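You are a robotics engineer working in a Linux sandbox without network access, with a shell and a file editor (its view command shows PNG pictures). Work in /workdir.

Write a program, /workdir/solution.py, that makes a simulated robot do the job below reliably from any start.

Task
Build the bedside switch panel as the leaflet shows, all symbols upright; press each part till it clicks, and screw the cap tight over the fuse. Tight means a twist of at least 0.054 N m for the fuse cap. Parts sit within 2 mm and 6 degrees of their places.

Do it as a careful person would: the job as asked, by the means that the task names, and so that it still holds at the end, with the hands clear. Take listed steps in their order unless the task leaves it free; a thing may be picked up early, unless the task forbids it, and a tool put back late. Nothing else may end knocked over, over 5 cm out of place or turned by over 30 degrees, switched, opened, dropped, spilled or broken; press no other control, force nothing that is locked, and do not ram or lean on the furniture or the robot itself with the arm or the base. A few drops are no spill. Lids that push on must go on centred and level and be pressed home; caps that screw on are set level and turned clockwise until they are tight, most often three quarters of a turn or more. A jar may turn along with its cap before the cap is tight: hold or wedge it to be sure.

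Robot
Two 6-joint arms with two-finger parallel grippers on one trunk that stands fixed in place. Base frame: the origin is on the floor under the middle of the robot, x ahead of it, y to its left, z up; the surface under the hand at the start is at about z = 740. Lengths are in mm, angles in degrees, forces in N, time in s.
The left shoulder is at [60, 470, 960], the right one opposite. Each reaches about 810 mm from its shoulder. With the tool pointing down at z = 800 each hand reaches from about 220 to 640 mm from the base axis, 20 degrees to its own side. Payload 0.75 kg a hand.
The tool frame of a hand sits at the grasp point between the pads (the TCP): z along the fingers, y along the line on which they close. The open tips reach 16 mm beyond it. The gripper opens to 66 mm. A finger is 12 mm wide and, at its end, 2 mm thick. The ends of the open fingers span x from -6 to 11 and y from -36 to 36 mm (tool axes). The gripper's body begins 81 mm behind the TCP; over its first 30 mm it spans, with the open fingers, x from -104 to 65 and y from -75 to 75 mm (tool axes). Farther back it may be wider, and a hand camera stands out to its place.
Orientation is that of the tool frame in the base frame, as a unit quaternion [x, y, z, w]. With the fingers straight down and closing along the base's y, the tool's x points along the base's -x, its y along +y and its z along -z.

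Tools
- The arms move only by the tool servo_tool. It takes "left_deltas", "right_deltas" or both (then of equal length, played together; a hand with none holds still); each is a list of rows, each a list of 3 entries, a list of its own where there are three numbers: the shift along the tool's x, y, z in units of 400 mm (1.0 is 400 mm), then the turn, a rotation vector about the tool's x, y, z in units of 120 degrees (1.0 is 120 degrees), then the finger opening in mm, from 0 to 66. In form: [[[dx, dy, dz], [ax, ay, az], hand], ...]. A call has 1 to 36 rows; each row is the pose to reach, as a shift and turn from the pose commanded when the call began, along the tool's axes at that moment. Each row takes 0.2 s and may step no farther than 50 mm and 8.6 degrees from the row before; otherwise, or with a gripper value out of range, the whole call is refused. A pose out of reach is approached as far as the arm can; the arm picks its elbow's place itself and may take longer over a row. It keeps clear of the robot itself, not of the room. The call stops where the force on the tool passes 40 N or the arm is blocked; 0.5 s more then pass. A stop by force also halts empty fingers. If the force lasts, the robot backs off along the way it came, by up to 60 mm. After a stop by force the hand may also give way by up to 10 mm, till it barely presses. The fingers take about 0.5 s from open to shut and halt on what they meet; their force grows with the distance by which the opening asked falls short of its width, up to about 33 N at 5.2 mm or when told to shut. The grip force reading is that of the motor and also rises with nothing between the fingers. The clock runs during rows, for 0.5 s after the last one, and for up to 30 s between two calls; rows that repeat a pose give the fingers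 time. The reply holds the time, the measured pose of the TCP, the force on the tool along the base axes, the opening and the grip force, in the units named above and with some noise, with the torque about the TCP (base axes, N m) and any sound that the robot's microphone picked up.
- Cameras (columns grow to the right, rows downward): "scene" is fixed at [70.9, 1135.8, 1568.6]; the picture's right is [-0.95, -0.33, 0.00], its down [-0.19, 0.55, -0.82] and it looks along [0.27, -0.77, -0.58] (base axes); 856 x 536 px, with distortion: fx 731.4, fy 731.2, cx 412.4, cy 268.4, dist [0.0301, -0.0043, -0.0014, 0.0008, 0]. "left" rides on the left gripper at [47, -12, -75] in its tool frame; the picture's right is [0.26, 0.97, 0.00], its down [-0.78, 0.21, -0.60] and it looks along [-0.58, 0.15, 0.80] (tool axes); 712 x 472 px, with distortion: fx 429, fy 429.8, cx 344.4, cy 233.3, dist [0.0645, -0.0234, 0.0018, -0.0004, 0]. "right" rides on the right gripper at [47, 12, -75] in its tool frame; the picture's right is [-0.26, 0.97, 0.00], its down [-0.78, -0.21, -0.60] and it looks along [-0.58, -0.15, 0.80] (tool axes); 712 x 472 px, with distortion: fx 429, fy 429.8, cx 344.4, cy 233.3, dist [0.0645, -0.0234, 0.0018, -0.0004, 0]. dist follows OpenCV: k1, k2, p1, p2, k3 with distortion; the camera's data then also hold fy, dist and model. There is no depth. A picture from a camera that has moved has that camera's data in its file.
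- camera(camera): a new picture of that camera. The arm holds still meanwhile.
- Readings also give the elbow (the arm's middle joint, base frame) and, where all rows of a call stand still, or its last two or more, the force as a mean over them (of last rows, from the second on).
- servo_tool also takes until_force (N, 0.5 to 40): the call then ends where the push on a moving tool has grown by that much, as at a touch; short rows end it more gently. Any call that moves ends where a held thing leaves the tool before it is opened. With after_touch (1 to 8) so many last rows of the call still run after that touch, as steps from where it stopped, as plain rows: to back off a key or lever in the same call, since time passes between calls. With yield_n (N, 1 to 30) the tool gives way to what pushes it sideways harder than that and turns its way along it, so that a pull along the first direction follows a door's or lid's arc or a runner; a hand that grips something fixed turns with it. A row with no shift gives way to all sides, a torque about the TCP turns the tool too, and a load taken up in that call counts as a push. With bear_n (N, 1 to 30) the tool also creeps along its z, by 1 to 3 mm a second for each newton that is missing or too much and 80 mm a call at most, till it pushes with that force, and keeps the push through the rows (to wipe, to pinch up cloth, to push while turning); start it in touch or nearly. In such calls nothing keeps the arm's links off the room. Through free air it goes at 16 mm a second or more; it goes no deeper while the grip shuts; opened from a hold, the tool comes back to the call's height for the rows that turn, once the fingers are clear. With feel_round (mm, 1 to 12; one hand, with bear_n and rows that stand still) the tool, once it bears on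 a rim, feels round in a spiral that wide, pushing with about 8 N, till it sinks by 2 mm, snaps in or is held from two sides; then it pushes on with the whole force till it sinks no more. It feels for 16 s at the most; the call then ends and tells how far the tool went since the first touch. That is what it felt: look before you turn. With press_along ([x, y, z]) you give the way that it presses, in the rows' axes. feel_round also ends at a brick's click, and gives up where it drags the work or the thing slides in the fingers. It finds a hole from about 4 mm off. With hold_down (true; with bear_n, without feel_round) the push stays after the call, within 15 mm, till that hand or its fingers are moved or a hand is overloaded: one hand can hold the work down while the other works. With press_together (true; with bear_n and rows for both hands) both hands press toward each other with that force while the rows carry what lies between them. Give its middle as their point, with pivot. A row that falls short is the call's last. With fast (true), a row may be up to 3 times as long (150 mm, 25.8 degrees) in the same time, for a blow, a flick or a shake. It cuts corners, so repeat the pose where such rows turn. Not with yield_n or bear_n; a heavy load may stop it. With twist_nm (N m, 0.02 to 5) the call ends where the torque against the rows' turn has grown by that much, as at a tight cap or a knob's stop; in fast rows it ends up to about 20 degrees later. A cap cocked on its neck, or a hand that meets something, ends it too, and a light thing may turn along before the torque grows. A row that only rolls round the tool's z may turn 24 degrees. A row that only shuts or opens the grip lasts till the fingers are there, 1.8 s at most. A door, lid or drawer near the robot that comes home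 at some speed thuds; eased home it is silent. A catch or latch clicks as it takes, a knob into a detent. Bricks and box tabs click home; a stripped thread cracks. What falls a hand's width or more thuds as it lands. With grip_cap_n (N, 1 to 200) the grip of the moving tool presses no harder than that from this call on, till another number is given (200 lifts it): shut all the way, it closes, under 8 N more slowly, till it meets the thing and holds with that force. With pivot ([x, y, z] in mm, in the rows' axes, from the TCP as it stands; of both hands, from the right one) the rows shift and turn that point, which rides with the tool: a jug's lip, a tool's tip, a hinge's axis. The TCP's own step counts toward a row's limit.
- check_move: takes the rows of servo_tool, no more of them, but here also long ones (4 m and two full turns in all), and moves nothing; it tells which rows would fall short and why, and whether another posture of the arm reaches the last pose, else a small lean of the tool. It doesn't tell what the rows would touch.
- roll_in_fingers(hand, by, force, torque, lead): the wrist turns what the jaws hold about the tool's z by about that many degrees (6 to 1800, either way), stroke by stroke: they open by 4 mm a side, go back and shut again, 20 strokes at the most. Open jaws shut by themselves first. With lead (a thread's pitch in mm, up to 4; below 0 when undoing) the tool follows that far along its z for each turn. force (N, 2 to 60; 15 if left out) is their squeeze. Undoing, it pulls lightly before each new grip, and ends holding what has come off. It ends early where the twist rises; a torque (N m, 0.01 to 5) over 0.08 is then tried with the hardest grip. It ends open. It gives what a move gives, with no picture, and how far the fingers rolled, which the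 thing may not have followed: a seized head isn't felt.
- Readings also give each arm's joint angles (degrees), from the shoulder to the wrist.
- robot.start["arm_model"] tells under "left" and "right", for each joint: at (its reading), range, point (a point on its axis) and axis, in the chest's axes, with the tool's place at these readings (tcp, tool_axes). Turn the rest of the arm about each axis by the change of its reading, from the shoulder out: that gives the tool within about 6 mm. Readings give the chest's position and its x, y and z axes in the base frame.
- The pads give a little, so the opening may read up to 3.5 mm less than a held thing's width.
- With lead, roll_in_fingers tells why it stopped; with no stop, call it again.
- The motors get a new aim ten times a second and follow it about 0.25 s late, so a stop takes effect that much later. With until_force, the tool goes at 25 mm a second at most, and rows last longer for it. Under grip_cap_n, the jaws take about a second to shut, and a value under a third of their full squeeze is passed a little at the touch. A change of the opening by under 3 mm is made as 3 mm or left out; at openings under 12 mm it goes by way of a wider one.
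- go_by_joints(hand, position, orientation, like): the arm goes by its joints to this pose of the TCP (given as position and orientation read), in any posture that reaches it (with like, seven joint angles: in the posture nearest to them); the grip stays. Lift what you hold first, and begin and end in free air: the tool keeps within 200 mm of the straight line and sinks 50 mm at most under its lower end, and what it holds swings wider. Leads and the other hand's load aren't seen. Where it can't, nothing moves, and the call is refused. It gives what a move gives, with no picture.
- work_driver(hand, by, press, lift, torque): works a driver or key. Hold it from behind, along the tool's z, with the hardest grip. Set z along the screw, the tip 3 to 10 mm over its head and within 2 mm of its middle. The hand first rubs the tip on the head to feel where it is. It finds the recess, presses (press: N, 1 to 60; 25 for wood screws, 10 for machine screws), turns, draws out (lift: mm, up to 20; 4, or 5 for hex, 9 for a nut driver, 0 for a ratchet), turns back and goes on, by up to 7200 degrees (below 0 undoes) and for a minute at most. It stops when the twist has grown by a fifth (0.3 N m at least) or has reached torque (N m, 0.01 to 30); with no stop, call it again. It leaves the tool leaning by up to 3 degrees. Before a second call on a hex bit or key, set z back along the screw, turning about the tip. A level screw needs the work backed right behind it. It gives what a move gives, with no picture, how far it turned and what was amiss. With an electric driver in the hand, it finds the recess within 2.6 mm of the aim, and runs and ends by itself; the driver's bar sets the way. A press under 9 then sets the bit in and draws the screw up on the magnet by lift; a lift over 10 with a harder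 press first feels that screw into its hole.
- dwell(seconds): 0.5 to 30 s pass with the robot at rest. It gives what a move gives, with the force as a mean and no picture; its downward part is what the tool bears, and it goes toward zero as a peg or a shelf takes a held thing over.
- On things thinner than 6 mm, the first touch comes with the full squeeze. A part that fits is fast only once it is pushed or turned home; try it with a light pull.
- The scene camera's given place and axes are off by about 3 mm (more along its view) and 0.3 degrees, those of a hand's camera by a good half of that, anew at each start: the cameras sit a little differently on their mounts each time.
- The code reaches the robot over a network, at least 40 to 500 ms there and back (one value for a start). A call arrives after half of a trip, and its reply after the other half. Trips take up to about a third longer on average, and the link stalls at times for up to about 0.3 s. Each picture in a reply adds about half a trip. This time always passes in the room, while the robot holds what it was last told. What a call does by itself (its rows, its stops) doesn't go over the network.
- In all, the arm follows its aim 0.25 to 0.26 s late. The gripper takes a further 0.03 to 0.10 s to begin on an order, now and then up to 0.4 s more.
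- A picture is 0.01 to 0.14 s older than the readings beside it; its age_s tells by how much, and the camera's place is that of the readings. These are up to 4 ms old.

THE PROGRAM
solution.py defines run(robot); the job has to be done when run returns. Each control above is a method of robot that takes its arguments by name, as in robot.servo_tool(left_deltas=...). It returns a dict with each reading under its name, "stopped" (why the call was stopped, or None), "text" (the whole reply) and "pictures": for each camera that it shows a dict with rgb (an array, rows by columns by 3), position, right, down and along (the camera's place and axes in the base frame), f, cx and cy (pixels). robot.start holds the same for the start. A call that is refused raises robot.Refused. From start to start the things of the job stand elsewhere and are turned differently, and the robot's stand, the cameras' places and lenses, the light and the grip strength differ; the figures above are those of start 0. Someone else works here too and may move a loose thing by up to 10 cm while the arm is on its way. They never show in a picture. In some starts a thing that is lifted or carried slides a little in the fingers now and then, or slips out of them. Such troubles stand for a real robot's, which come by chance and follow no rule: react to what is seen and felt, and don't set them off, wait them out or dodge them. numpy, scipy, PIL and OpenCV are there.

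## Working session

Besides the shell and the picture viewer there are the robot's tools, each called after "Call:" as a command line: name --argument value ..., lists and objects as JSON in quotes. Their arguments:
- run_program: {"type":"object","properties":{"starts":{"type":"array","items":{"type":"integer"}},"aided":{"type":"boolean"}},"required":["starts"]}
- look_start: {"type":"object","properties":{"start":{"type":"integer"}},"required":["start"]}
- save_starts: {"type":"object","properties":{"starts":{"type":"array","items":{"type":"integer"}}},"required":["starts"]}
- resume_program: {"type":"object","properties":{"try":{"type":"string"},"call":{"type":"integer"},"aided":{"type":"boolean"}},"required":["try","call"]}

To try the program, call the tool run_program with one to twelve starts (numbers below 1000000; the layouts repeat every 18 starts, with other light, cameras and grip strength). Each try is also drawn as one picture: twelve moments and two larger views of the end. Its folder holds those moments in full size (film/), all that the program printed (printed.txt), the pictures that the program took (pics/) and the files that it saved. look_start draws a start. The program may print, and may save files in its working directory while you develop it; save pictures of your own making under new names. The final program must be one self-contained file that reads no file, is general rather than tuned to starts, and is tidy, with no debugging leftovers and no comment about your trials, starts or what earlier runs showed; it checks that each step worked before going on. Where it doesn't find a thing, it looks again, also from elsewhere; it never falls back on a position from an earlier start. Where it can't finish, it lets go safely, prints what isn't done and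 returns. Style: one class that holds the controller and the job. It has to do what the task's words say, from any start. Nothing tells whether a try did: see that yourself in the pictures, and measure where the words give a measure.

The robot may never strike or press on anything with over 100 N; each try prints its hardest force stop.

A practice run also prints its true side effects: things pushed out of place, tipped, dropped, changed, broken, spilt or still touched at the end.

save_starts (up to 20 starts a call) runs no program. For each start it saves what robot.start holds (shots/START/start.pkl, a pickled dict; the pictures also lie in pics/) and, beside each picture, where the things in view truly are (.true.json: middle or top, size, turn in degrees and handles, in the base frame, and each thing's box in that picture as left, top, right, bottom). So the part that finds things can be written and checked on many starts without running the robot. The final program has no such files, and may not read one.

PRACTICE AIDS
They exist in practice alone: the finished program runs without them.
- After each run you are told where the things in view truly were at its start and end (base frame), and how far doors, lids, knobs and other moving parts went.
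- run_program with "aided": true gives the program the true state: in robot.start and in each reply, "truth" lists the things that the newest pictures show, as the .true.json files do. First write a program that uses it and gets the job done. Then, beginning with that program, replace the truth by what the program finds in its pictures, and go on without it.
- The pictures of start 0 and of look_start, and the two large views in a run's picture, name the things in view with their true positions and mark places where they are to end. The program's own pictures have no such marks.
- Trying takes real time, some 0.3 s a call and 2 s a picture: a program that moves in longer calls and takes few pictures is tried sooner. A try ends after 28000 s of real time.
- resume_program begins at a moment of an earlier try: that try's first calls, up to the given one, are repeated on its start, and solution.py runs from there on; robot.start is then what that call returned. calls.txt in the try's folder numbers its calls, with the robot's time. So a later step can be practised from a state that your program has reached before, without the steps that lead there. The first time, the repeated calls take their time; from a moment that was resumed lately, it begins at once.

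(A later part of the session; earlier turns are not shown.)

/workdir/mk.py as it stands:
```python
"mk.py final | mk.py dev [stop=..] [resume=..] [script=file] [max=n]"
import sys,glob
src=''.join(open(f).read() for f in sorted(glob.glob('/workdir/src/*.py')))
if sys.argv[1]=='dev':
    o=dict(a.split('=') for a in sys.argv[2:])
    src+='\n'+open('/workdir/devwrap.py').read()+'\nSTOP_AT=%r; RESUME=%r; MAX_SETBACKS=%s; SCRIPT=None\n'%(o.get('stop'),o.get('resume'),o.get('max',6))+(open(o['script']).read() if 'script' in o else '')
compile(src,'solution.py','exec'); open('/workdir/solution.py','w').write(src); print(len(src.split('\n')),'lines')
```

```bash
cd /workdir && python3 mk.py final && wc solution.py && awk 'length>120' solution.py | wc -l && sed -n 1,420p solution.py
```

```text
2171 lines
  2170  15002 121520 solution.py
0
"""Builds the bedside switch panel with two arms and their hand cameras."""
import re
from functools import cache
from itertools import product
from types import SimpleNamespace as Record

import cv2
import numpy as np
from numpy.linalg import inv, norm
from scipy import ndimage
from scipy.optimize import least_squares, linear_sum_assignment
from scipy.spatial import ConvexHull
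from scipy.spatial.transform import Rotation

# ---------------------------------------------------------------- geometry (mm, degrees, N)

TABLE = 740.0
X, Y, Z = np.eye(3)


def shift(x=0.0, y=0.0, z=0.0):
    """Translation as a 4 x 4 pose; arrays give a stack of poses."""
    offset = np.stack(np.broadcast_arrays(x, y, z), -1)
    pose = np.tile(np.eye(4), offset.shape[:-1] + (1, 1))
    pose[..., :3, 3] = offset
    return pose


def turn(axis, angle):
    """Rotation about 'x', 'y' or 'z' as a 4 x 4 pose; arrays give a stack of poses."""
    i, j = {'x': (1, 2), 'y': (2, 0), 'z': (0, 1)}[axis]
    angle = np.radians(angle)
    pose = np.tile(np.eye(4), np.shape(angle) + (1, 1))
    pose[..., i, i] = pose[..., j, j] = np.cos(angle)
    pose[..., j, i] = np.sin(angle)
    pose[..., i, j] = -np.sin(angle)
    return pose


def from_vector(vector):
    """Pose from a shift and a rotation vector."""
    pose = shift(*vector[:3])
    pose[:3, :3] = Rotation.from_rotvec(vector[3:], degrees=True).as_matrix()
    return pose


def to_vector(pose):
    spin = Rotation.from_matrix(pose[..., :3, :3]).as_rotvec(degrees=True)
    return np.concatenate([pose[..., :3, 3], spin], -1)


def apply(pose, points):
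    return points @ np.swapaxes(pose[..., :3, :3], -1, -2) + pose[..., None, :3, 3]


def between(first, second, share):
    """The pose that lies this share of the straight way from one pose to another."""
    return first @ from_vector(to_vector(inv(first) @ second) * share)


def apart(first, second):
    """Distance and angle between two poses."""
    step = to_vector(inv(first) @ second)
    return norm(step[..., :3], axis=-1), norm(step[..., 3:], axis=-1)


def line(first, second, step, swing=7.0):
    """Poses on the straight way from one pose to another, no more than a step and a swing apart."""
    distance, angle = apart(first, second)
    count = int(max(distance / step, angle / swing)) + 1
    return np.array([between(first, second, (k + 1) / count) for k in range(count)])


def heading(pose):
    return np.degrees(np.arctan2(pose[..., 1, 0], pose[..., 0, 0]))


def wrap(angle):
    return (angle + 180) % 360 - 180


def unit(vectors):
    return vectors / (norm(vectors, axis=-1, keepdims=True) + 1e-9)


# ---------------------------------------------------------------- the arms

SIDE = {'left': 1, 'right': -1}
UPPER_ARM, FOREARM, WRIST, TIP = (60.0, 0.0, 300.0), 300.0, 199.8, 16.0
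JOINT_RANGE = np.array([[-110, -60, 22, -135, 12, -170], [110, 66, 172, 135, 121, 170]])
# An arm's errors: joint zeros, elbow sag, the shoulder's shift and tilt, the camera's shift and turn on its mount.
ERROR_SPREAD = np.array([1, 0.7, 0.7, 3, 3, 3, 0.1, 10, 6, 3, 0.4, 0.6, 2, 2, 2, 0.2, 0.2, 0.2])
HAND_BALLS = np.array([(0, 0, 0, 58), (0, 38, -62, 65), (0, -38, -62, 65), (-85, 0, -115, 57), (38, 0, -95, 58)])
JOINT_GIVE = np.array([0.2, 0.23, 0.22, 0.4, 0.4, 0.4])  # degrees per N m


def shoulder(hand):
    return np.array([60.0, 470.0 * SIDE[hand], 960.0])


def link_poses(hand, q):
    """Poses of the six joints and of the tool for joint angles q."""
    s, q = -SIDE[hand], np.moveaxis(q, -1, 0)
    steps = [shift(*shoulder(hand)) @ turn('z', s * q[0]), turn('y', q[1]),
             shift(*UPPER_ARM) @ turn('y', q[2] - 90), shift(FOREARM) @ turn('x', s * q[3]),
             turn('y', q[4]), turn('x', s * q[5]), turn('y', 90) @ shift(z=WRIST)]
    for k in range(1, 7):
        steps[k] = steps[k - 1] @ steps[k]
    return steps


def forward(hand, q):
    return link_poses(hand, q)[-1]


def inverse(hand, pose):
    """Joint angles for a tool pose (elbow up, wrist bent down); NaN where it is too far."""
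    s = -SIDE[hand]
    wrist = pose[..., :3, 3] - WRIST * pose[..., :3, 2] - shoulder(hand)
    span, upper, crank = norm(wrist, axis=-1), norm(UPPER_ARM), np.arctan2(UPPER_ARM[0], UPPER_ARM[2])
    with np.errstate(invalid='ignore'):
        lift = np.arccos((upper ** 2 + span ** 2 - FOREARM ** 2) / (2 * upper * span))
        bend = np.arccos((upper ** 2 + FOREARM ** 2 - span ** 2) / (2 * upper * FOREARM))
    q1 = np.degrees(np.arctan2(wrist[..., 1], wrist[..., 0]))
    q2 = 90 - np.degrees(np.arcsin(wrist[..., 2] / span) + lift + crank)
    q3 = 180 - np.degrees(bend - crank)
    rest = turn('y', 90 - q2 - q3) @ turn('z', -q1) @ pose @ turn('y', -90)
    q4 = np.degrees(np.arctan2(rest[..., 1, 0], -rest[..., 2, 0]))
    q5 = np.degrees(np.arccos(np.clip(rest[..., 0, 0], -1, 1)))
    q6 = np.degrees(np.arctan2(rest[..., 0, 1], rest[..., 0, 2]))
    return np.stack([s * q1, q2, q3, s * q4, q5, s * q6], -1)


def body_gap(hand, poses):
    """How far the hand, taken as a few balls, stays off the robot's stand and the column of its own arm."""
    x, y, z = np.moveaxis(apply(poses, HAND_BALLS[:, :3]), -1, 0)
    stand = np.hypot((x - 157).clip(0), (z - 815).clip(0))
    column = np.hypot((np.hypot(x - 60, y - 470 * SIDE[hand]) - 78).clip(0), (z - 891).clip(0))
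    return (np.minimum(stand, column) - HAND_BALLS[:, 3]).min(-1)


def levers(hand, q):
    """Joint torques (N m) for each newton on the fingertips, 6 x 3."""
    links = link_poses(hand, q)
    tip = links[6][:3, 3] + TIP * links[6][:3, 2]
    s = -SIDE[hand]
    axes = [s * Z, Y, Y, s * X, Y, s * X]
    return np.array([np.cross(link[:3, :3] @ axis, tip - link[:3, 3]) for link, axis in zip(links, axes)]) / 1000


def weight_torques(q):
    """Rough torques (N m) of the arm's own weight at the shoulder and the elbow."""
    upper, fore = np.radians(q[..., 1]), np.radians(q[..., 1] + q[..., 2] - 90)
    hand = np.cos(fore) * np.cos(np.radians(q[..., 4])) \
        - np.sin(fore) * np.sin(np.radians(q[..., 4])) * np.cos(np.radians(q[..., 3]))
    elbow = 4.4 * np.cos(fore) + 0.75 * hand
    return elbow + 7.9 * np.sin(upper) + 1.6 * np.cos(upper), elbow


def joint_lag(q):
    """Middle and half width of the band in which an aim leaves a joint standing at q."""
    at_shoulder, at_elbow = weight_torques(q)
    return (np.array([0, -0.128 * at_shoulder, -0.07 * at_elbow, 0, -0.13, 0]),
            np.array([0.16, 0.3 + 0.055 * abs(at_shoulder), 0.36, 0.15, 0.21, 0.18]))


def footing(hand, errors):
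    """The move that takes an arm from where it is read to stand to where it does."""
    return shift(*shoulder(hand)) @ from_vector(np.r_[errors[7:12], 0]) @ shift(*-shoulder(hand))


def true_tool(hand, errors, q):
    """Where the tool truly is at the read angles q."""
    q = q + errors[:6]
    q[..., 2] += errors[6] * (weight_torques(q)[1] - 4)
    return footing(hand, errors) @ forward(hand, q)


def read_angles(hand, errors, pose):
    """The joint readings at which the tool truly has this pose."""
    q = inverse(hand, inv(footing(hand, errors)) @ pose)
    q[..., 2] -= errors[6] * (weight_torques(q)[1] - 4)
    return q - errors[:6]


def tool_at(tip, bearing, lean=0.0):
    """Tool pose with its fingertips at a point and its camera toward a bearing; lean lowers the camera."""
    return shift(*np.moveaxis(np.asarray(tip, float), -1, 0)) @ turn('z', bearing) @ turn('x', 180) \
        @ turn('y', -np.asarray(lean)) @ shift(z=-TIP)

# ---------------------------------------------------------------- shapes: unions of convex solids


def outline(width, length, corner=0.0, at=(0, 0)):
    """Corners of a rectangle, cut off by this much."""
    return [(at[0] + sx * (width / 2 - dx), at[1] + sy * (length / 2 - dy))
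            for sx in (-1, 1) for sy in (-1, 1) for dx, dy in {(corner, 0), (0, corner)}]


def circle(radius, at=(0, 0)):
    angle = np.arange(12) * np.pi / 6
    return np.add(at, 1.02 * radius * np.c_[np.cos(angle), np.sin(angle)])


def prism(points, *levels):
    return np.array([(x, y, z) for x, y in points for z in levels], float)


def box(x, y, z):
    return prism([(a, b) for a in x for b in y], *z)


def walls(width, length, corner, inner_x, inner_y, z):
    """Four solids round a rectangular hole."""
    outer = outline(width, length, corner)
    ends = [[p for p in outer if p[0] * s > 0] + [(s * inner_x, -length / 2), (s * inner_x, length / 2)]
            for s in (-1, 1)]
    return [prism(end, *z) for end in ends] + \
           [box((-inner_x, inner_x), (s * inner_y, s * length / 2), z) for s in (-1, 1)]


def make_shape(*groups, step=2.5):
    """A shape from (colour, solid, ...) groups: its planes, its corners and points along its edges."""
    solids = [(colour, solid) for colour, *members in groups for solid in members]
    planes, edges = np.tile([0, 0, 1e-6, -1.0], (len(solids), 14, 1)), []
    for k, (_, corners) in enumerate(solids):
        hull = ConvexHull(corners)
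        own = hull.equations[np.unique(hull.equations.round(3), axis=0, return_index=True)[1]]
        planes[k, :len(own)] = own
        for i, j in zip(*np.nonzero(hull.neighbors > np.arange(len(hull.simplices))[:, None])):
            first, second = hull.equations[[i, hull.neighbors[i, j]], :3]
            start, end = corners[np.delete(hull.simplices[i], j)]
            if first @ second < 0.999 and norm(end - start) > 1.2:
                count = max(1, int(norm(end - start) / step))
                edges += [(start + (end - start) * (n + 0.5) / count, (end - start) / norm(end - start), first, second)
                          for n in range(count)]
    points, along, first, second = np.moveaxis(np.array(edges), 1, 0)
    filled = sum(depth_in(planes, points + 0.2 * way) > 0.001
                 for way in (first - second, second - first, first + second))
    keep = filled % 2 == 0  # an outer or an inner edge, not a mere joint between two solids
    corners = np.vstack([solid for _, solid in solids])
    return Record(solids=solids, planes=planes, corners=corners, middle=(corners.min(0) + corners.max(0)) / 2,
                  radius=norm(np.ptp(corners, axis=0)) / 2, points=points[keep], along=along[keep],
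                  faces=np.stack([first, second], 1)[keep])


def depth_in(planes, points):
    """How deep the points lie in the solids; below zero about how far outside."""
    return -(points @ planes[:, :, :3].reshape(-1, 3).T + planes[:, :, 3].ravel()) \
        .reshape(len(points), len(planes), -1).max(2).min(1)


def cast(planes, origins, ways, shrink=0.0):
    """How far each ray runs till it enters each solid (inf if it does not)."""
    height = np.einsum('spk,nk->nsp', planes[..., :3], origins) + planes[..., 3] + shrink
    rate = np.einsum('spk,nk->nsp', planes[..., :3], ways) + 1e-9
    enter = np.where(rate < 0, -height / rate, 0).max(2)
    leave = np.where(rate > 0, -height / rate, np.inf).min(2)
    return np.where(enter < leave, enter, np.inf)


PITCH, ROW, FACE = 22.5, 35.0, 30.8
BASE_SWING = 120.0  # about how far from its middle the table's friction holds the base


def module_shape(width, colour, *extra):
    body = np.vstack([prism(outline(width - 6.3, 36.2), 0), prism(outline(width - 2.5, 40), 2.5, 21)])
    return make_shape(('dark', body), (colour, prism(outline(width, 44.8), 21, FACE)), *extra)


def switch_shape(colour):
    rocker = np.vstack([prism(outline(19.7, 41.8), FACE), box((-9.85, 9.85), [-20.9], [FACE + 3.9]),
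                        box((-9.85, 9.85), [20.9], [FACE + 0.7])])
    return module_shape(21.8, colour, (colour, rocker))


def frame_shape():
    z = (5, 10.6)
    bars = [box((s * (x - 1), s * (x + 1)), (s * 14.5, s * 55.5), z) for s in (-1, 1) for x in (-45, -22.5, 0, 22.5)]
    arrow = prism([(-12, -58.5), (12, -58.5), (0, -72)], 10.6, 10.9)
    lips = [box((-60, 60), (s * 65, s * 67), (0, 5)) for s in (-1, 1)]
    return make_shape(('slate', *walls(198, 148, 3, 66.5, 55.5, z), box((-66.5, 66.5), (-14.5, 14.5), z), *bars, *lips),
                      ('yellow', arrow), step=5)


def cover_shape():
    z = (4, 9.6)
    return make_shape(('gold', *walls(206, 156, 4, 68.5, 58.25, z), box((-68.5, 68.5), (-11.75, 11.75), z),
                       *walls(206, 156, 4, 99, 75, (0, 4))), step=4)


def base_shape():
    gland = apply(shift(0, -74, 31) @ turn('x', 90), prism(circle(11), 0, 13))
    return make_shape(('brown', prism(outline(216, 172, 2), 0, 15.5)), ('black', gland),
                      ('cream', *walls(198, 148, 3, 95, 70, (15.5, 52)), box((-95, 95), (-70, 70), (15.5, 19))), step=6)


SHAPES = {
    'base': base_shape(), 'frame': frame_shape(), 'cover': cover_shape(),
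    'block': make_shape(('wood', prism(outline(64, 112), 0, 10)), step=5),
    'light': switch_shape('white'), 'lamp': switch_shape('grey'), 'cooling': switch_shape('blue'),
    'privacy': switch_shape('red'), 'housekeeping': switch_shape('green'),
    'charger': module_shape(21.8, 'sooty'), 'socket': module_shape(44.5, 'white'),
    'holder': module_shape(21.8, 'yellow', ('yellow', prism(circle(5.5), FACE, 36))),
    'regulator': module_shape(44.5, 'white', ('white', prism(circle(3), FACE, 42))),
    'knob': make_shape(('steel', prism(circle(11.5), 0, 15)), step=1.5),
    'cap': make_shape(('black', prism(circle(8.6), 0, 19)), step=1.5),
    'fuse': make_shape(('steel', prism(circle(2.55), 0, 5), prism(circle(2.3), 1, 24), prism(circle(2.55), 20, 25)),
                       step=1.2),
}
BULK = make_shape(('cream', prism(outline(212, 162), 0, 75)), step=50)  # the room that the built panel takes
HALO = make_shape(('cream', prism(circle(60), 0, 2)), step=50)  # the room that is kept free round a part

ROCKERS = ('light', 'lamp', 'cooling', 'privacy', 'housekeeping')
NARROW = ROCKERS + ('charger', 'holder')
WIDE, ROUND, PLATES = ('socket', 'regulator'), ('knob', 'cap', 'fuse'), ('frame', 'cover')
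MODULES, FLOORS = NARROW + WIDE, PLATES + ('block',)
SMALL = MODULES + ('knob', 'cap')


def new_thing(kind, seat=None, pose=None):
    """pose: where it is believed to be; checked: seen from near by; known: its face has been read."""
    return Record(kind=kind, shape=SHAPES[kind], seat=seat, pose=pose, checked=False, known=False, fallen=False,
                  fitted=False)


def top(kind):
    """How high a kind of part is at its middle."""
    return SHAPES[kind].corners[:, 2].max() - 1.6 * (kind in ROCKERS)


def centre(thing):
    return apply(thing.pose, thing.shape.middle)[0]


def facing_up(thing):
    """A thing's pose; a round one's spun so that its x points up if it lies."""
    return thing.pose @ turn('z', np.degrees(np.arctan2(thing.pose[2, 1], thing.pose[2, 0])) * (thing.kind in ROUND))


def resting(shape, tilt):
    """The pose in which a shape, tilted so, lies on a level top, centred over the origin."""
    return shift(*-apply(tilt, shape.middle)[0, :2], -apply(tilt, shape.corners)[:, 2].min()) @ tilt


def symmetries(thing):
    """The turns that leave a small part's outline as it is."""
    if thing.kind in ROUND:
        return shift(*thing.shape.middle) @ turn('y', np.array([0, 180])) @ shift(*-thing.shape.middle)
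    return turn('z', np.arange(0, 360, 90 if thing.kind in WIDE else 180))


def rests(thing, odd=False):
    """The ways in which a thing may be lying; odd adds those after a fall."""
    tilts = [np.eye(4)]
    if thing.kind in NARROW + ('knob', 'cap') or odd and thing.kind in WIDE + ROUND:
        tilts.append(turn('y', -90 if thing.kind in ROUND else -86))
    if odd and thing.kind in MODULES:
        tilts += [turn('x', 86), turn('x', 180)]
    if thing.kind == 'knob':
        tilts.append(turn('y', -35))
    return [resting(thing.shape, tilt) for tilt in tilts]


def top_view(shape, pose, xs, ys):
    """Height and solid number of a shape's top over a grid; the height is -inf beside it."""
    origins = np.stack(np.meshgrid(xs, ys, [2000.0], indexing='ij'), -1).reshape(-1, 3)
    hits = cast(shape.planes, apply(inv(pose), origins), np.tile(-pose[2, :3], (len(origins), 1)))
    return (2000 - hits.min(1)).reshape(len(xs), -1), hits.argmin(1).reshape(len(xs), -1)


def overlap(first, second):
    """Whether two things would share their room."""
    return any(depth_in(b.shape.planes, apply(inv(b.pose) @ a.pose, (a.shape.middle + a.shape.corners) / 2)).max() > 0
               for a, b in ((first, second), (second, first)) if a.shape.radius < 2.5 * b.shape.radius)


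def hides(thing, points, eye):
    """Which of some points a thing hides from an eye."""
    points, eye = apply(inv(thing.pose), points), apply(inv(thing.pose), eye)
    return np.isfinite(cast(thing.shape.planes, points, unit(eye - points))).any(1)


def inside(point, thing, margin):
    """Whether a point lies over the outline of a level thing."""
    return (abs(apply(inv(thing.pose), point)[0, :2]) < thing.shape.corners[:, :2].max(0) + margin).all()


# Bars by which the plates can be held: their turn, distance from the middle, width, places along them, greatest lean.
WINDOWS = (-33.75, -11.25, 11.25, 33.75)
BARS = {'frame': [(0, 0, 29, WINDOWS, 24), (0, 64.75, 18.5, WINDOWS, 24), (90, 82.75, 32.5, (-30, 30), 36)],
        'cover': [(0, 0, 23.5, WINDOWS, 36), (0, 68.1, 19.75, WINDOWS, 36), (90, 85.75, 34.5, (-26, 26), 36)]}


def grips(kind):
    """Ways to hold a part: the tool's pose on it, the width between the fingers, and whether it can be fitted so."""
    ways = []
    if kind == 'base':
        for side, along, bearing, lean in product(range(4), range(-78, 79, 13), (0, 180), (0, -18, 18, 33)):
            if abs(along) < (80, 55)[side % 2] and (side or abs(along) > 25):
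                tip = [along, (-72, -97)[side % 2], 38]
                ways.append((turn('z', 90 * side) @ tool_at(tip, bearing, lean), 4, False))
    elif kind in PLATES:
        for spin, across, width, alongs, steepest in BARS[kind]:
            for side, along, bearing, lean in product((1, -1)[:1 + (across > 0)], alongs, (0, 180), range(-36, 37, 12)):
                tip = [along + (1 if bearing else -1) * (1 + lean / 10), side * across,
                       (4.5 if kind == 'frame' else 5.8) + max(0, abs(lean) - 12) / 12]
                if abs(lean) <= steepest:
                    ways.append((turn('z', spin) @ tool_at(tip, bearing, lean), width, abs(lean) < 30))
    elif kind in MODULES:
        for spin, tilt, bearing in product((0, 90), (0, 10, 20, 30, 41, 46, 65, 86, 110, 131, 135, 180), (0, 180)):
            for sign in (1, -1)[:1 + (0 < tilt < 180)]:
                height, beyond = (26 + tilt / 12, 2) if tilt <= 30 else (26, 3 if tilt % 90 < 60 else 5)
                height -= 3 * (60 < tilt < 120)  # so that the fingers don't stand out past the face
                width = 21.8 if spin and kind in NARROW else 44.8
                if tilt > 120:  # by its body, since it may lie on its face
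                    height, width = 11, width - (2.5 if spin else 4.8)
                pose = shift(z=height) @ turn('z', spin) @ turn('y', sign * tilt) @ tool_at(-beyond * Z, bearing)
                ways.append((pose, width, not spin and tilt <= 30))
        for spin, bearing, lean in product(range(0, 360, 90), (90, 270), (0, -20, 20, -35, 35)):  # from face to foot
```

Call:
run_program --starts '[70,71,72,73]'

```text
start 70: the program ran to its end; ended at 1637 s after 854 calls; force stops 0; side effects: none; picture: runs/088_start70/film.png
truly, at the start (base frame, mm): switch panel base middle [517.0, 56.0, 766.0], turned -83.0 degrees; fuse middle [390.0, -258.0, 756.0], turned -90.0 degrees; grid frame middle [527.0, 326.0, 745.0], turned -98.0 degrees; light switch middle [284.0, 313.0, 751.0], turned -33.0 degrees; light switch middle [384.0, -186.0, 751.0], turned -147.0 degrees; lamp switch middle [351.0, 323.0, 751.0], turned -163.0 degrees; cooling switch middle [306.0, 122.0, 751.0], turned -121.0 degrees; fan regulator middle [353.0, -110.0, 761.0], turned -167.0 degrees; socket module middle [342.0, -11.0, 755.0], turned 57.0 degrees; charger module middle [452.0, -348.0, 751.0], turned 180.0 degrees; privacy switch middle [353.0, 387.0, 751.0], turned -101.0 degrees; housekeeping switch middle [284.0, -85.0, 751.0], turned 27.0 degrees; fuse holder middle [335.0, 219.0, 751.0], turned 74.0 degrees; fuse cap middle [331.0, -327.0, 749.0], turned 97.0 degrees; cover plate middle [514.0, -198.0, 745.0], turned -90.0 degrees; regulator knob middle [525.0, -310.0, 751.0], turned 3.0 degrees
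truly, at the end (base frame, mm): switch panel base middle [339.0, 18.0, 766.0], turned -91.0 degrees; fuse middle [303.0, -38.0, 811.0], turned -92.0 degrees; grid frame middle [339.0, 18.0, 793.0], turned -91.0 degrees; light switch middle [374.0, 74.0, 795.0], turned -91.0 degrees; light switch middle [374.0, 51.0, 795.0], turned -91.0 degrees; lamp switch middle [374.0, 29.0, 795.0], turned -91.0 degrees; cooling switch middle [373.0, 6.0, 795.0], turned -91.0 degrees; fan regulator middle [373.0, -27.0, 798.0], turned -91.0 degrees; socket module middle [304.0, 64.0, 793.0], turned -91.0 degrees; charger module middle [304.0, 30.0, 793.0], turned -91.0 degrees; privacy switch middle [303.0, 7.0, 795.0], turned -91.0 degrees; housekeeping switch middle [303.0, -15.0, 795.0], turned -91.0 degrees; fuse holder middle [303.0, -38.0, 795.0], turned -91.0 degrees; fuse cap middle [303.0, -38.0, 818.0], turned 13.0 degrees; cover plate middle [339.0, 18.0, 799.0], turned -91.0 degrees; regulator knob middle [373.0, -27.0, 816.0], turned -162.0 degrees
The panel is built.

start 71: the program ran to its end; ended at 1621 s after 874 calls; force stops 0; side effects: none; picture: runs/088_start71/film.png
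truly, at the start (base frame, mm): switch panel base middle [519.0, 149.0, 766.0], turned -95.0 degrees; fuse middle [380.0, -177.0, 756.0], turned -99.0 degrees; grid frame middle [601.0, 420.0, 745.0], turned -98.0 degrees; light switch middle [284.0, 357.0, 751.0], turned -59.0 degrees; light switch middle [371.0, 127.0, 751.0], turned -2.0 degrees; lamp switch middle [337.0, 192.0, 751.0], turned 163.0 degrees; cooling switch middle [295.0, 107.0, 751.0], turned -9.0 degrees; fan regulator middle [343.0, 24.0, 761.0], turned -126.0 degrees; socket module middle [437.0, 311.0, 755.0], turned 94.0 degrees; charger module middle [314.0, -271.0, 751.0], turned 119.0 degrees; privacy switch middle [331.0, 268.0, 751.0], turned 177.0 degrees; housekeeping switch middle [459.0, 443.0, 751.0], turned 56.0 degrees; fuse holder middle [367.0, 369.0, 751.0], turned 18.0 degrees; fuse cap middle [454.0, -125.0, 749.0], turned -177.0 degrees; cover plate middle [579.0, -92.0, 745.0], turned -95.0 degrees; regulator knob middle [334.0, -155.0, 757.0], turned 106.0 degrees
truly, at the end (base frame, mm): switch panel base middle [346.0, 74.0, 766.0], turned -96.0 degrees; grid frame middle [346.0, 74.0, 793.0], turned -96.0 degrees; light switch middle [384.0, 104.0, 795.0], turned -97.0 degrees; light switch middle [387.0, 126.0, 795.0], turned -96.0 degrees; lamp switch middle [382.0, 81.0, 795.0], turned -96.0 degrees; cooling switch middle [379.0, 59.0, 795.0], turned -97.0 degrees; fan regulator middle [375.0, 25.0, 798.0], turned -97.0 degrees; socket module middle [316.0, 123.0, 793.0], turned -96.0 degrees; charger module middle [312.0, 89.0, 793.0], turned -97.0 degrees; privacy switch middle [310.0, 67.0, 795.0], turned -96.0 degrees; housekeeping switch middle [307.0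, 44.0, 795.0], turned -96.0 degrees; fuse holder middle [304.0, 22.0, 795.0], turned -96.0 degrees; fuse cap middle [304.0, 22.0, 818.0], turned 84.0 degrees; cover plate middle [346.0, 74.0, 799.0], turned -96.0 degrees; regulator knob middle [375.0, 25.0, 816.0], turned 51.0 degrees; pickle pot middle [374.0, 617.0, 759.0], turned -90.0 degrees
socket: it slipped out of the fingers
cover: it slipped out of the fingers
The panel is built.

start 72: the program ran to its end; ended at 1432 s after 901 calls; force stops 0; side effects: none; picture: runs/088_start72/film.png
truly, at the start (base frame, mm): switch panel base middle [566.0, 102.0, 766.0], turned -100.0 degrees; fuse middle [440.0, -208.0, 756.0], turned -90.0 degrees; grid frame middle [620.0, 347.0, 745.0], turned 82.0 degrees; light switch middle [448.0, 296.0, 751.0], turned 116.0 degrees; light switch middle [478.0, -90.0, 751.0], turned -23.0 degrees; lamp switch middle [363.0, 426.0, 751.0], turned -50.0 degrees; cooling switch middle [443.0, 369.0, 751.0], turned -157.0 degrees; fan regulator middle [380.0, -105.0, 761.0], turned -169.0 degrees; socket module middle [401.0, 129.0, 755.0], turned -27.0 degrees; charger module middle [412.0, -307.0, 751.0], turned 31.0 degrees; privacy switch middle [437.0, 455.0, 751.0], turned 90.0 degrees; housekeeping switch middle [373.0, 18.0, 751.0], turned 93.0 degrees; fuse holder middle [321.0, 174.0, 751.0], turned -169.0 degrees; fuse cap middle [300.0, -131.0, 749.0], turned -77.0 degrees; cover plate middle [613.0, -189.0, 745.0], turned 89.0 degrees; regulator knob middle [486.0, -315.0, 747.0], turned 172.0 degrees
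truly, at the end (base frame, mm): switch panel base middle [375.0, 56.0, 766.0], turned -101.0 degrees; fuse middle [329.0, 7.0, 811.0], turned -29.0 degrees; grid frame middle [375.0, 56.0, 793.0], turned -101.0 degrees; light switch middle [420.0, 104.0, 795.0], turned -101.0 degrees; light switch middle [416.0, 82.0, 795.0], turned -101.0 degrees; lamp switch middle [411.0, 60.0, 795.0], turned -101.0 degrees; cooling switch middle [407.0, 38.0, 795.0], turned -101.0 degrees; fan regulator middle [400.0, 5.0, 798.0], turned -101.0 degrees; socket module middle [349.0, 107.0, 793.0], turned -101.0 degrees; charger module middle [342.0, 74.0, 793.0], turned -101.0 degrees; privacy switch middle [338.0, 52.0, 795.0], turned -101.0 degrees; housekeeping switch middle [334.0, 29.0, 795.0], turned -102.0 degrees; fuse holder middle [329.0, 7.0, 795.0], turned -101.0 degrees; fuse cap middle [329.0, 7.0, 818.0], turned -72.0 degrees; cover plate middle [375.0, 56.0, 799.0], turned 79.0 degrees; regulator knob middle [400.0, 5.0, 816.0], turned -89.0 degrees
base: the fingers missed it
The panel is built.

start 73: the program ran to its end; ended at 1424 s after 927 calls; force stops 0; side effects: none; picture: runs/088_start73/film.png
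truly, at the start (base frame, mm): switch panel base middle [579.0, 184.0, 766.0], turned -92.0 degrees; fuse middle [436.0, -114.0, 756.0], turned -91.0 degrees; grid frame middle [552.0, 446.0, 745.0], turned 72.0 degrees; light switch middle [340.0, 308.0, 751.0], turned -19.0 degrees; light switch middle [341.0, 145.0, 751.0], turned 3.0 degrees; lamp switch middle [365.0, 75.0, 751.0], turned -13.0 degrees; cooling switch middle [420.0, 178.0, 751.0], turned -90.0 degrees; fan regulator middle [414.0, -5.0, 761.0], turned 136.0 degrees; socket module middle [388.0, 539.0, 755.0], turned -173.0 degrees; charger module middle [377.0, -260.0, 751.0], turned -30.0 degrees; privacy switch middle [401.0, 409.0, 751.0], turned 75.0 degrees; housekeeping switch middle [446.0, 112.0, 751.0], turned -65.0 degrees; fuse holder middle [321.0, 400.0, 751.0], turned -36.0 degrees; fuse cap middle [354.0, 238.0, 749.0], turned 88.0 degrees; cover plate middle [559.0, -66.0, 745.0], turned -92.0 degrees; regulator knob middle [307.0, 80.0, 747.0], turned 173.0 degrees
truly, at the end (base frame, mm): switch panel base middle [383.0, 126.0, 766.0], turned -90.0 degrees; grid frame middle [383.0, 126.0, 793.0], turned -90.0 degrees; light switch middle [418.0, 159.0, 795.0], turned -90.0 degrees; light switch middle [418.0, 182.0, 795.0], turned -90.0 degrees; lamp switch middle [418.0, 137.0, 795.0], turned -90.0 degrees; cooling switch middle [418.0, 114.0, 795.0], turned -90.0 degrees; fan regulator middle [418.0, 81.0, 798.0], turned -90.0 degrees; socket module middle [348.0, 171.0, 793.0], turned -90.0 degrees; charger module middle [348.0, 137.0, 793.0], turned -90.0 degrees; privacy switch middle [348.0, 114.0, 795.0], turned -90.0 degrees; housekeeping switch middle [348.0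, 92.0, 795.0], turned -90.0 degrees; fuse holder middle [348.0, 69.0, 795.0], turned -90.0 degrees; fuse cap middle [348.0, 69.0, 818.0], turned -77.0 degrees; cover plate middle [383.0, 126.0, 799.0], turned -90.0 degrees; regulator knob middle [418.0, 81.0, 816.0], turned -147.0 degrees; pickle pot middle [424.0, 667.0, 759.0], turned -90.0 degrees
The panel is built.
```

View /workdir/runs/088_start70/film.png

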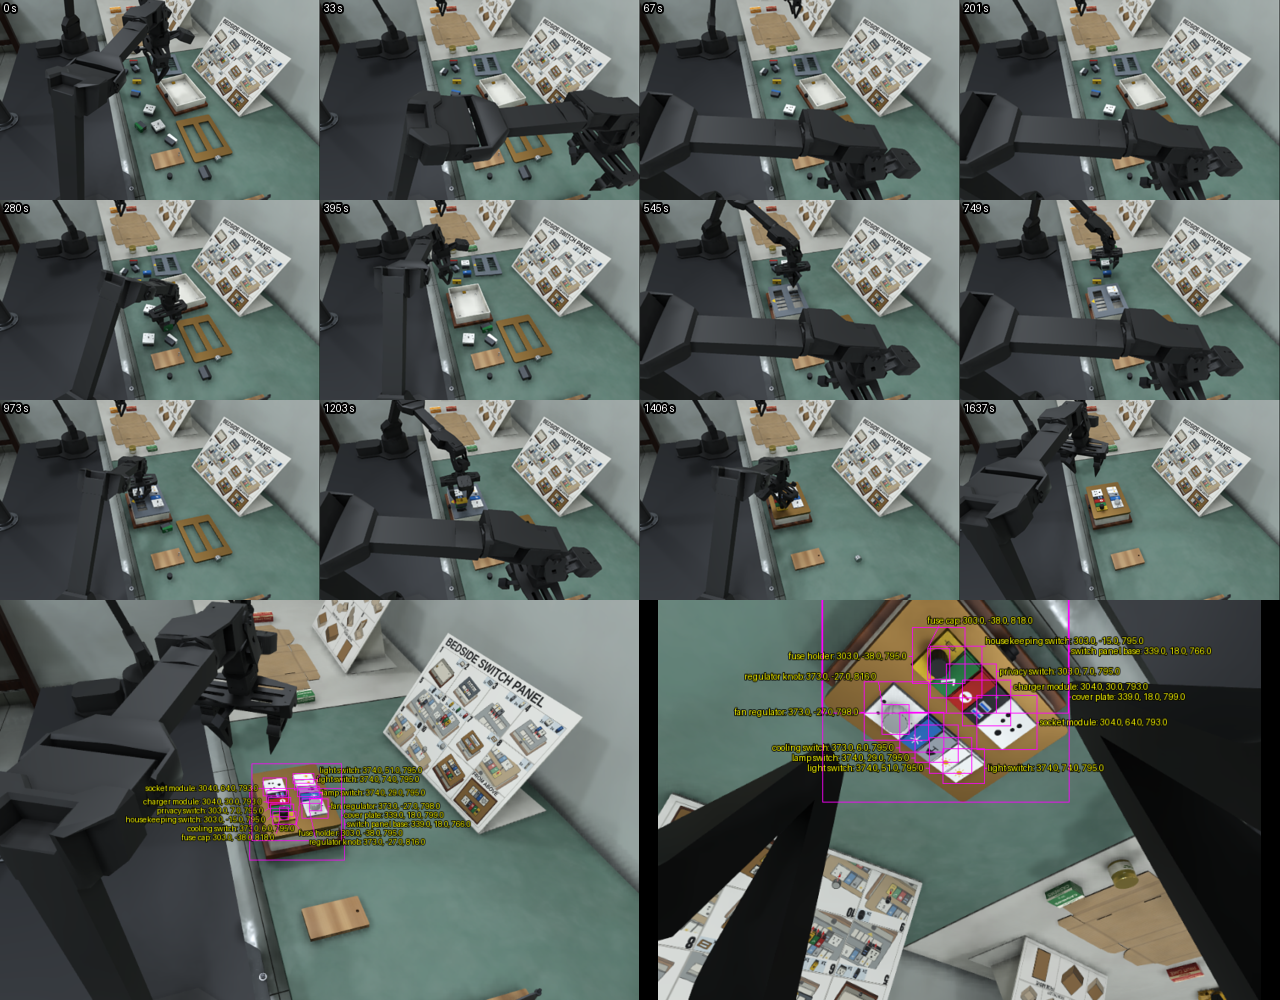

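```bash
cd /workdir; ls runs/088_start70 runs/088_start70/pics | head -30; ls runs/088_start70/pics | wc -l; df -h . | tail -1
```

```text
runs/088_start70:
calls.txt
film
film.png
pics
printed.txt
solution.py

runs/088_start70/pics:
000_left.json
000_left.png
000_right.json
000_right.png
000_scene.json
000_scene.png
004_right.json
004_right.png
006_right.json
006_right.png
009_right.json
009_right.png
011_right.json
011_right.png
014_right.json
014_right.png
016_right.json
016_right.png
019_right.json
019_right.png
021_right.json
274
/dev/vda        252G   27G   55G  34% /
```

Call:
run_program --starts '[74,75,76,77]'

```text
start 74: the program ran to its end; ended at 1264 s after 824 calls; force stops 0; side effects: none; picture: runs/089_start74/film.png
truly, at the start (base frame, mm): switch panel base middle [586.0, -38.0, 766.0], turned -92.0 degrees; fuse middle [405.0, -318.0, 756.0], turned -83.0 degrees; grid frame middle [580.0, 207.0, 745.0], turned -110.0 degrees; light switch middle [316.0, 277.0, 751.0], turned 125.0 degrees; light switch middle [349.0, -431.0, 751.0], turned -140.0 degrees; lamp switch middle [381.0, 259.0, 751.0], turned 1.0 degrees; cooling switch middle [421.0, 80.0, 757.0], turned -112.0 degrees; fan regulator middle [351.0, 19.0, 761.0], turned 155.0 degrees; socket module middle [416.0, 147.0, 755.0], turned -96.0 degrees; charger module middle [433.0, -1.0, 751.0], turned 174.0 degrees; privacy switch middle [354.0, -58.0, 751.0], turned 57.0 degrees; housekeeping switch middle [368.0, -144.0, 751.0], turned 37.0 degrees; fuse holder middle [338.0, 159.0, 751.0], turned -76.0 degrees; fuse cap middle [585.0, -491.0, 749.0], turned 145.0 degrees; cover plate middle [569.0, -288.0, 745.0], turned -80.0 degrees; regulator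 knob middle [435.0, -166.0, 747.0], turned 130.0 degrees
truly, at the end (base frame, mm): switch panel base middle [359.0, 5.0, 766.0], turned -89.0 degrees; fuse middle [325.0, -52.0, 811.0], turned -79.0 degrees; grid frame middle [359.0, 5.0, 793.0], turned -89.0 degrees; light switch middle [393.0, 39.0, 795.0], turned -89.0 degrees; light switch middle [393.0, 61.0, 795.0], turned -89.0 degrees; lamp switch middle [394.0, 16.0, 795.0], turned -89.0 degrees; cooling switch middle [394.0, -6.0, 795.0], turned -89.0 degrees; fan regulator middle [395.0, -40.0, 798.0], turned -89.0 degrees; socket module middle [323.0, 49.0, 793.0], turned -89.0 degrees; charger module middle [324.0, 15.0, 793.0], turned -89.0 degrees; privacy switch middle [324.0, -7.0, 795.0], turned -89.0 degrees; housekeeping switch middle [324.0, -30.0, 795.0], turned -89.0 degrees; fuse holder middle [325.0, -52.0, 795.0], turned -89.0 degrees; fuse cap middle [325.0, -52.0, 818.0], turned 47.0 degrees; cover plate middle [359.0, 5.0, 799.0], turned -89.0 degrees; regulator knob middle [395.0, -40.0, 816.0], turned 145.0 degrees
The panel is built.

start 75: the program ran to its end; ended at 1460 s after 891 calls; force stops 0; side effects: none; picture: runs/089_start75/film.png
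truly, at the start (base frame, mm): switch panel base middle [598.0, -30.0, 766.0], turned -92.0 degrees; fuse middle [428.0, -327.0, 756.0], turned -75.0 degrees; grid frame middle [639.0, 262.0, 745.0], turned -177.0 degrees; light switch middle [346.0, 385.0, 751.0], turned -80.0 degrees; light switch middle [319.0, -226.0, 751.0], turned -57.0 degrees; lamp switch middle [464.0, -30.0, 751.0], turned 165.0 degrees; cooling switch middle [343.0, 53.0, 751.0], turned 83.0 degrees; fan regulator middle [395.0, -163.0, 761.0], turned 38.0 degrees; socket module middle [337.0, 135.0, 755.0], turned -174.0 degrees; charger module middle [404.0, -8.0, 751.0], turned 10.0 degrees; privacy switch middle [419.0, 321.0, 751.0], turned 176.0 degrees; housekeeping switch middle [437.0, 66.0, 751.0], turned -8.0 degrees; fuse holder middle [351.0, 226.0, 751.0], turned -65.0 degrees; fuse cap middle [326.0, -128.0, 749.0], turned 143.0 degrees; cover plate middle [570.0, -273.0, 745.0], turned 82.0 degrees; regulator knob middle [605.0, -220.0, 752.0], turned -159.0 degrees
truly, at the end (base frame, mm): switch panel base middle [378.0, 20.0, 766.0], turned -90.0 degrees; fuse middle [342.0, -36.0, 811.0], turned -93.0 degrees; grid frame middle [378.0, 20.0, 793.0], turned -90.0 degrees; light switch middle [413.0, 76.0, 795.0], turned -90.0 degrees; light switch middle [413.0, 53.0, 795.0], turned -90.0 degrees; lamp switch middle [413.0, 31.0, 795.0], turned -90.0 degrees; cooling switch middle [413.0, 8.0, 795.0], turned -90.0 degrees; fan regulator middle [412.0, -26.0, 798.0], turned -90.0 degrees; socket module middle [343.0, 65.0, 793.0], turned -90.0 degrees; charger module middle [343.0, 31.0, 793.0], turned -90.0 degrees; privacy switch middle [343.0, 8.0, 795.0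], turned -90.0 degrees; housekeeping switch middle [342.0, -14.0, 795.0], turned -90.0 degrees; fuse holder middle [342.0, -37.0, 795.0], turned -90.0 degrees; fuse cap middle [342.0, -37.0, 818.0], turned 48.0 degrees; cover plate middle [378.0, 20.0, 799.0], turned 90.0 degrees; regulator knob middle [412.0, -26.0, 816.0], turned 18.0 degrees
The panel is built.

start 76: the program ran to its end; ended at 779 s after 462 calls; force stops 0; side effects: none; picture: runs/089_start76/film.png
truly, at the start (base frame, mm): switch panel base middle [552.0, -8.0, 766.0], turned -83.0 degrees; fuse middle [360.0, -325.0, 756.0], turned -91.0 degrees; grid frame middle [516.0, 228.0, 745.0], turned 92.0 degrees; light switch middle [453.0, 381.0, 751.0], turned -86.0 degrees; light switch middle [375.0, -160.0, 751.0], turned 180.0 degrees; lamp switch middle [397.0, 65.0, 751.0], turned 23.0 degrees; cooling switch middle [385.0, 354.0, 751.0], turned 74.0 degrees; fan regulator middle [286.0, -204.0, 761.0], turned -154.0 degrees; socket module middle [355.0, 229.0, 755.0], turned -84.0 degrees; charger module middle [392.0, -15.0, 751.0], turned 68.0 degrees; privacy switch middle [295.0, 68.0, 751.0], turned 107.0 degrees; housekeeping switch middle [367.0, -85.0, 751.0], turned 25.0 degrees; fuse holder middle [292.0, 346.0, 751.0], turned -155.0 degrees; fuse cap middle [325.0, -377.0, 748.0], turned 178.0 degrees; cover plate middle [536.0, -247.0, 745.0], turned 92.0 degrees; regulator knob middle [384.0, -229.0, 747.0], turned -178.0 degrees
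truly, at the end (base frame, mm): switch panel base middle [349.0, 1.0, 766.0], turned -80.0 degrees; fuse middle [360.0, -325.0, 756.0], turned -91.0 degrees; grid frame middle [349.0, 1.0, 793.0], turned -80.0 degrees; light switch middle [377.0, 40.0, 795.0], turned -80.0 degrees; light switch middle [373.0, 62.0, 795.0], turned -80.0 degrees; lamp switch middle [381.0, 18.0, 795.0], turned -80.0 degrees; cooling switch middle [385.0, -4.0, 795.0], turned -80.0 degrees; fan regulator middle [391.0, -37.0, 798.0], turned -80.0 degrees; socket module middle [306.0, 39.0, 793.0], turned -80.0 degrees; charger module middle [609.0, -70.0, 751.0], turned 108.0 degrees; privacy switch middle [418.0, -275.0, 758.0], turned -81.0 degrees; housekeeping switch middle [418.0, -337.0, 751.0], turned 100.0 degrees; fuse holder middle [292.0, 346.0, 751.0], turned -155.0 degrees; fuse cap middle [325.0, -377.0, 748.0], turned 178.0 degrees; cover plate middle [536.0, -249.0, 745.0], turned 91.0 degrees; regulator knob middle [384.0, -229.0, 747.0], turned -178.0 degrees
charger: it slipped out of the fingers
charger: there is no way to take it
charger: there is no way to get at it
charger: there is no way to take it
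charger: there is no way to get at it
charger: there is no way to take it
charger: there is no way to get at it
charger: there is no way to take it
charger: there is no way to get at it
charger: there is no way to take it
clearing the hands: there is no way to get at it
Not fitted: charger, privacy, housekeeping, holder, cover, fuse, cap, knob

start 77: the program ran to its end; ended at 1610 s after 960 calls; force stops 0; side effects: none; picture: runs/089_start77/film.png
truly, at the start (base frame, mm): switch panel base middle [579.0, 10.0, 766.0], turned -82.0 degrees; fuse middle [432.0, -276.0, 756.0], turned -94.0 degrees; grid frame middle [581.0, 264.0, 745.0], turned -91.0 degrees; light switch middle [410.0, 292.0, 751.0], turned 20.0 degrees; light switch middle [372.0, -187.0, 751.0], turned 142.0 degrees; lamp switch middle [409.0, 14.0, 751.0], turned 99.0 degrees; cooling switch middle [411.0, -115.0, 751.0], turned -90.0 degrees; fan regulator middle [334.0, 92.0, 761.0], turned -166.0 degrees; socket module middle [433.0, 80.0, 755.0], turned 20.0 degrees; charger module middle [339.0, -20.0, 751.0], turned -113.0 degrees; privacy switch middle [405.0, 171.0, 751.0], turned 118.0 degrees; housekeeping switch middle [405.0, -50.0, 751.0], turned 163.0 degrees; fuse holder middle [312.0, 278.0, 751.0], turned 17.0 degrees; fuse cap middle [437.0, -345.0, 749.0], turned -166.0 degrees; cover plate middle [563.0, -294.0, 745.0], turned -100.0 degrees; regulator knob middle [577.0, -280.0, 757.0], turned -72.0 degrees
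truly, at the end (base frame, mm): switch panel base middle [370.0, -18.0, 766.0], turned -93.0 degrees; fuse middle [333.0, -72.0, 811.0], turned -44.0 degrees; grid frame middle [370.0, -18.0, 793.0], turned -93.0 degrees; light switch middle [406.0, 15.0, 795.0], turned -92.0 degrees; light switch middle [407.0, 37.0, 795.0], turned -93.0 degrees; lamp switch middle [405.0, -8.0, 795.0], turned -93.0 degrees; cooling switch middle [404.0, -30.0, 795.0], turned -93.0 degrees; fan regulator middle [403.0, -64.0, 798.0], turned -92.0 degrees; socket module middle [337.0, 29.0, 793.0], turned -93.0 degrees; charger module middle [335.0, -5.0, 793.0], turned -92.0 degrees; privacy switch middle [334.0, -27.0, 795.0], turned -93.0 degrees; housekeeping switch middle [333.0, -50.0, 795.0], turned -92.0 degrees; fuse holder middle [332.0, -72.0, 795.0], turned -93.0 degrees; fuse cap middle [332.0, -72.0, 818.0], turned 83.0 degrees; cover plate middle [370.0, -18.0, 799.0], turned -93.0 degrees; regulator knob middle [403.0, -64.0, 816.0], turned -4.0 degrees
holder: the panel is not as it was
The panel is built.
```

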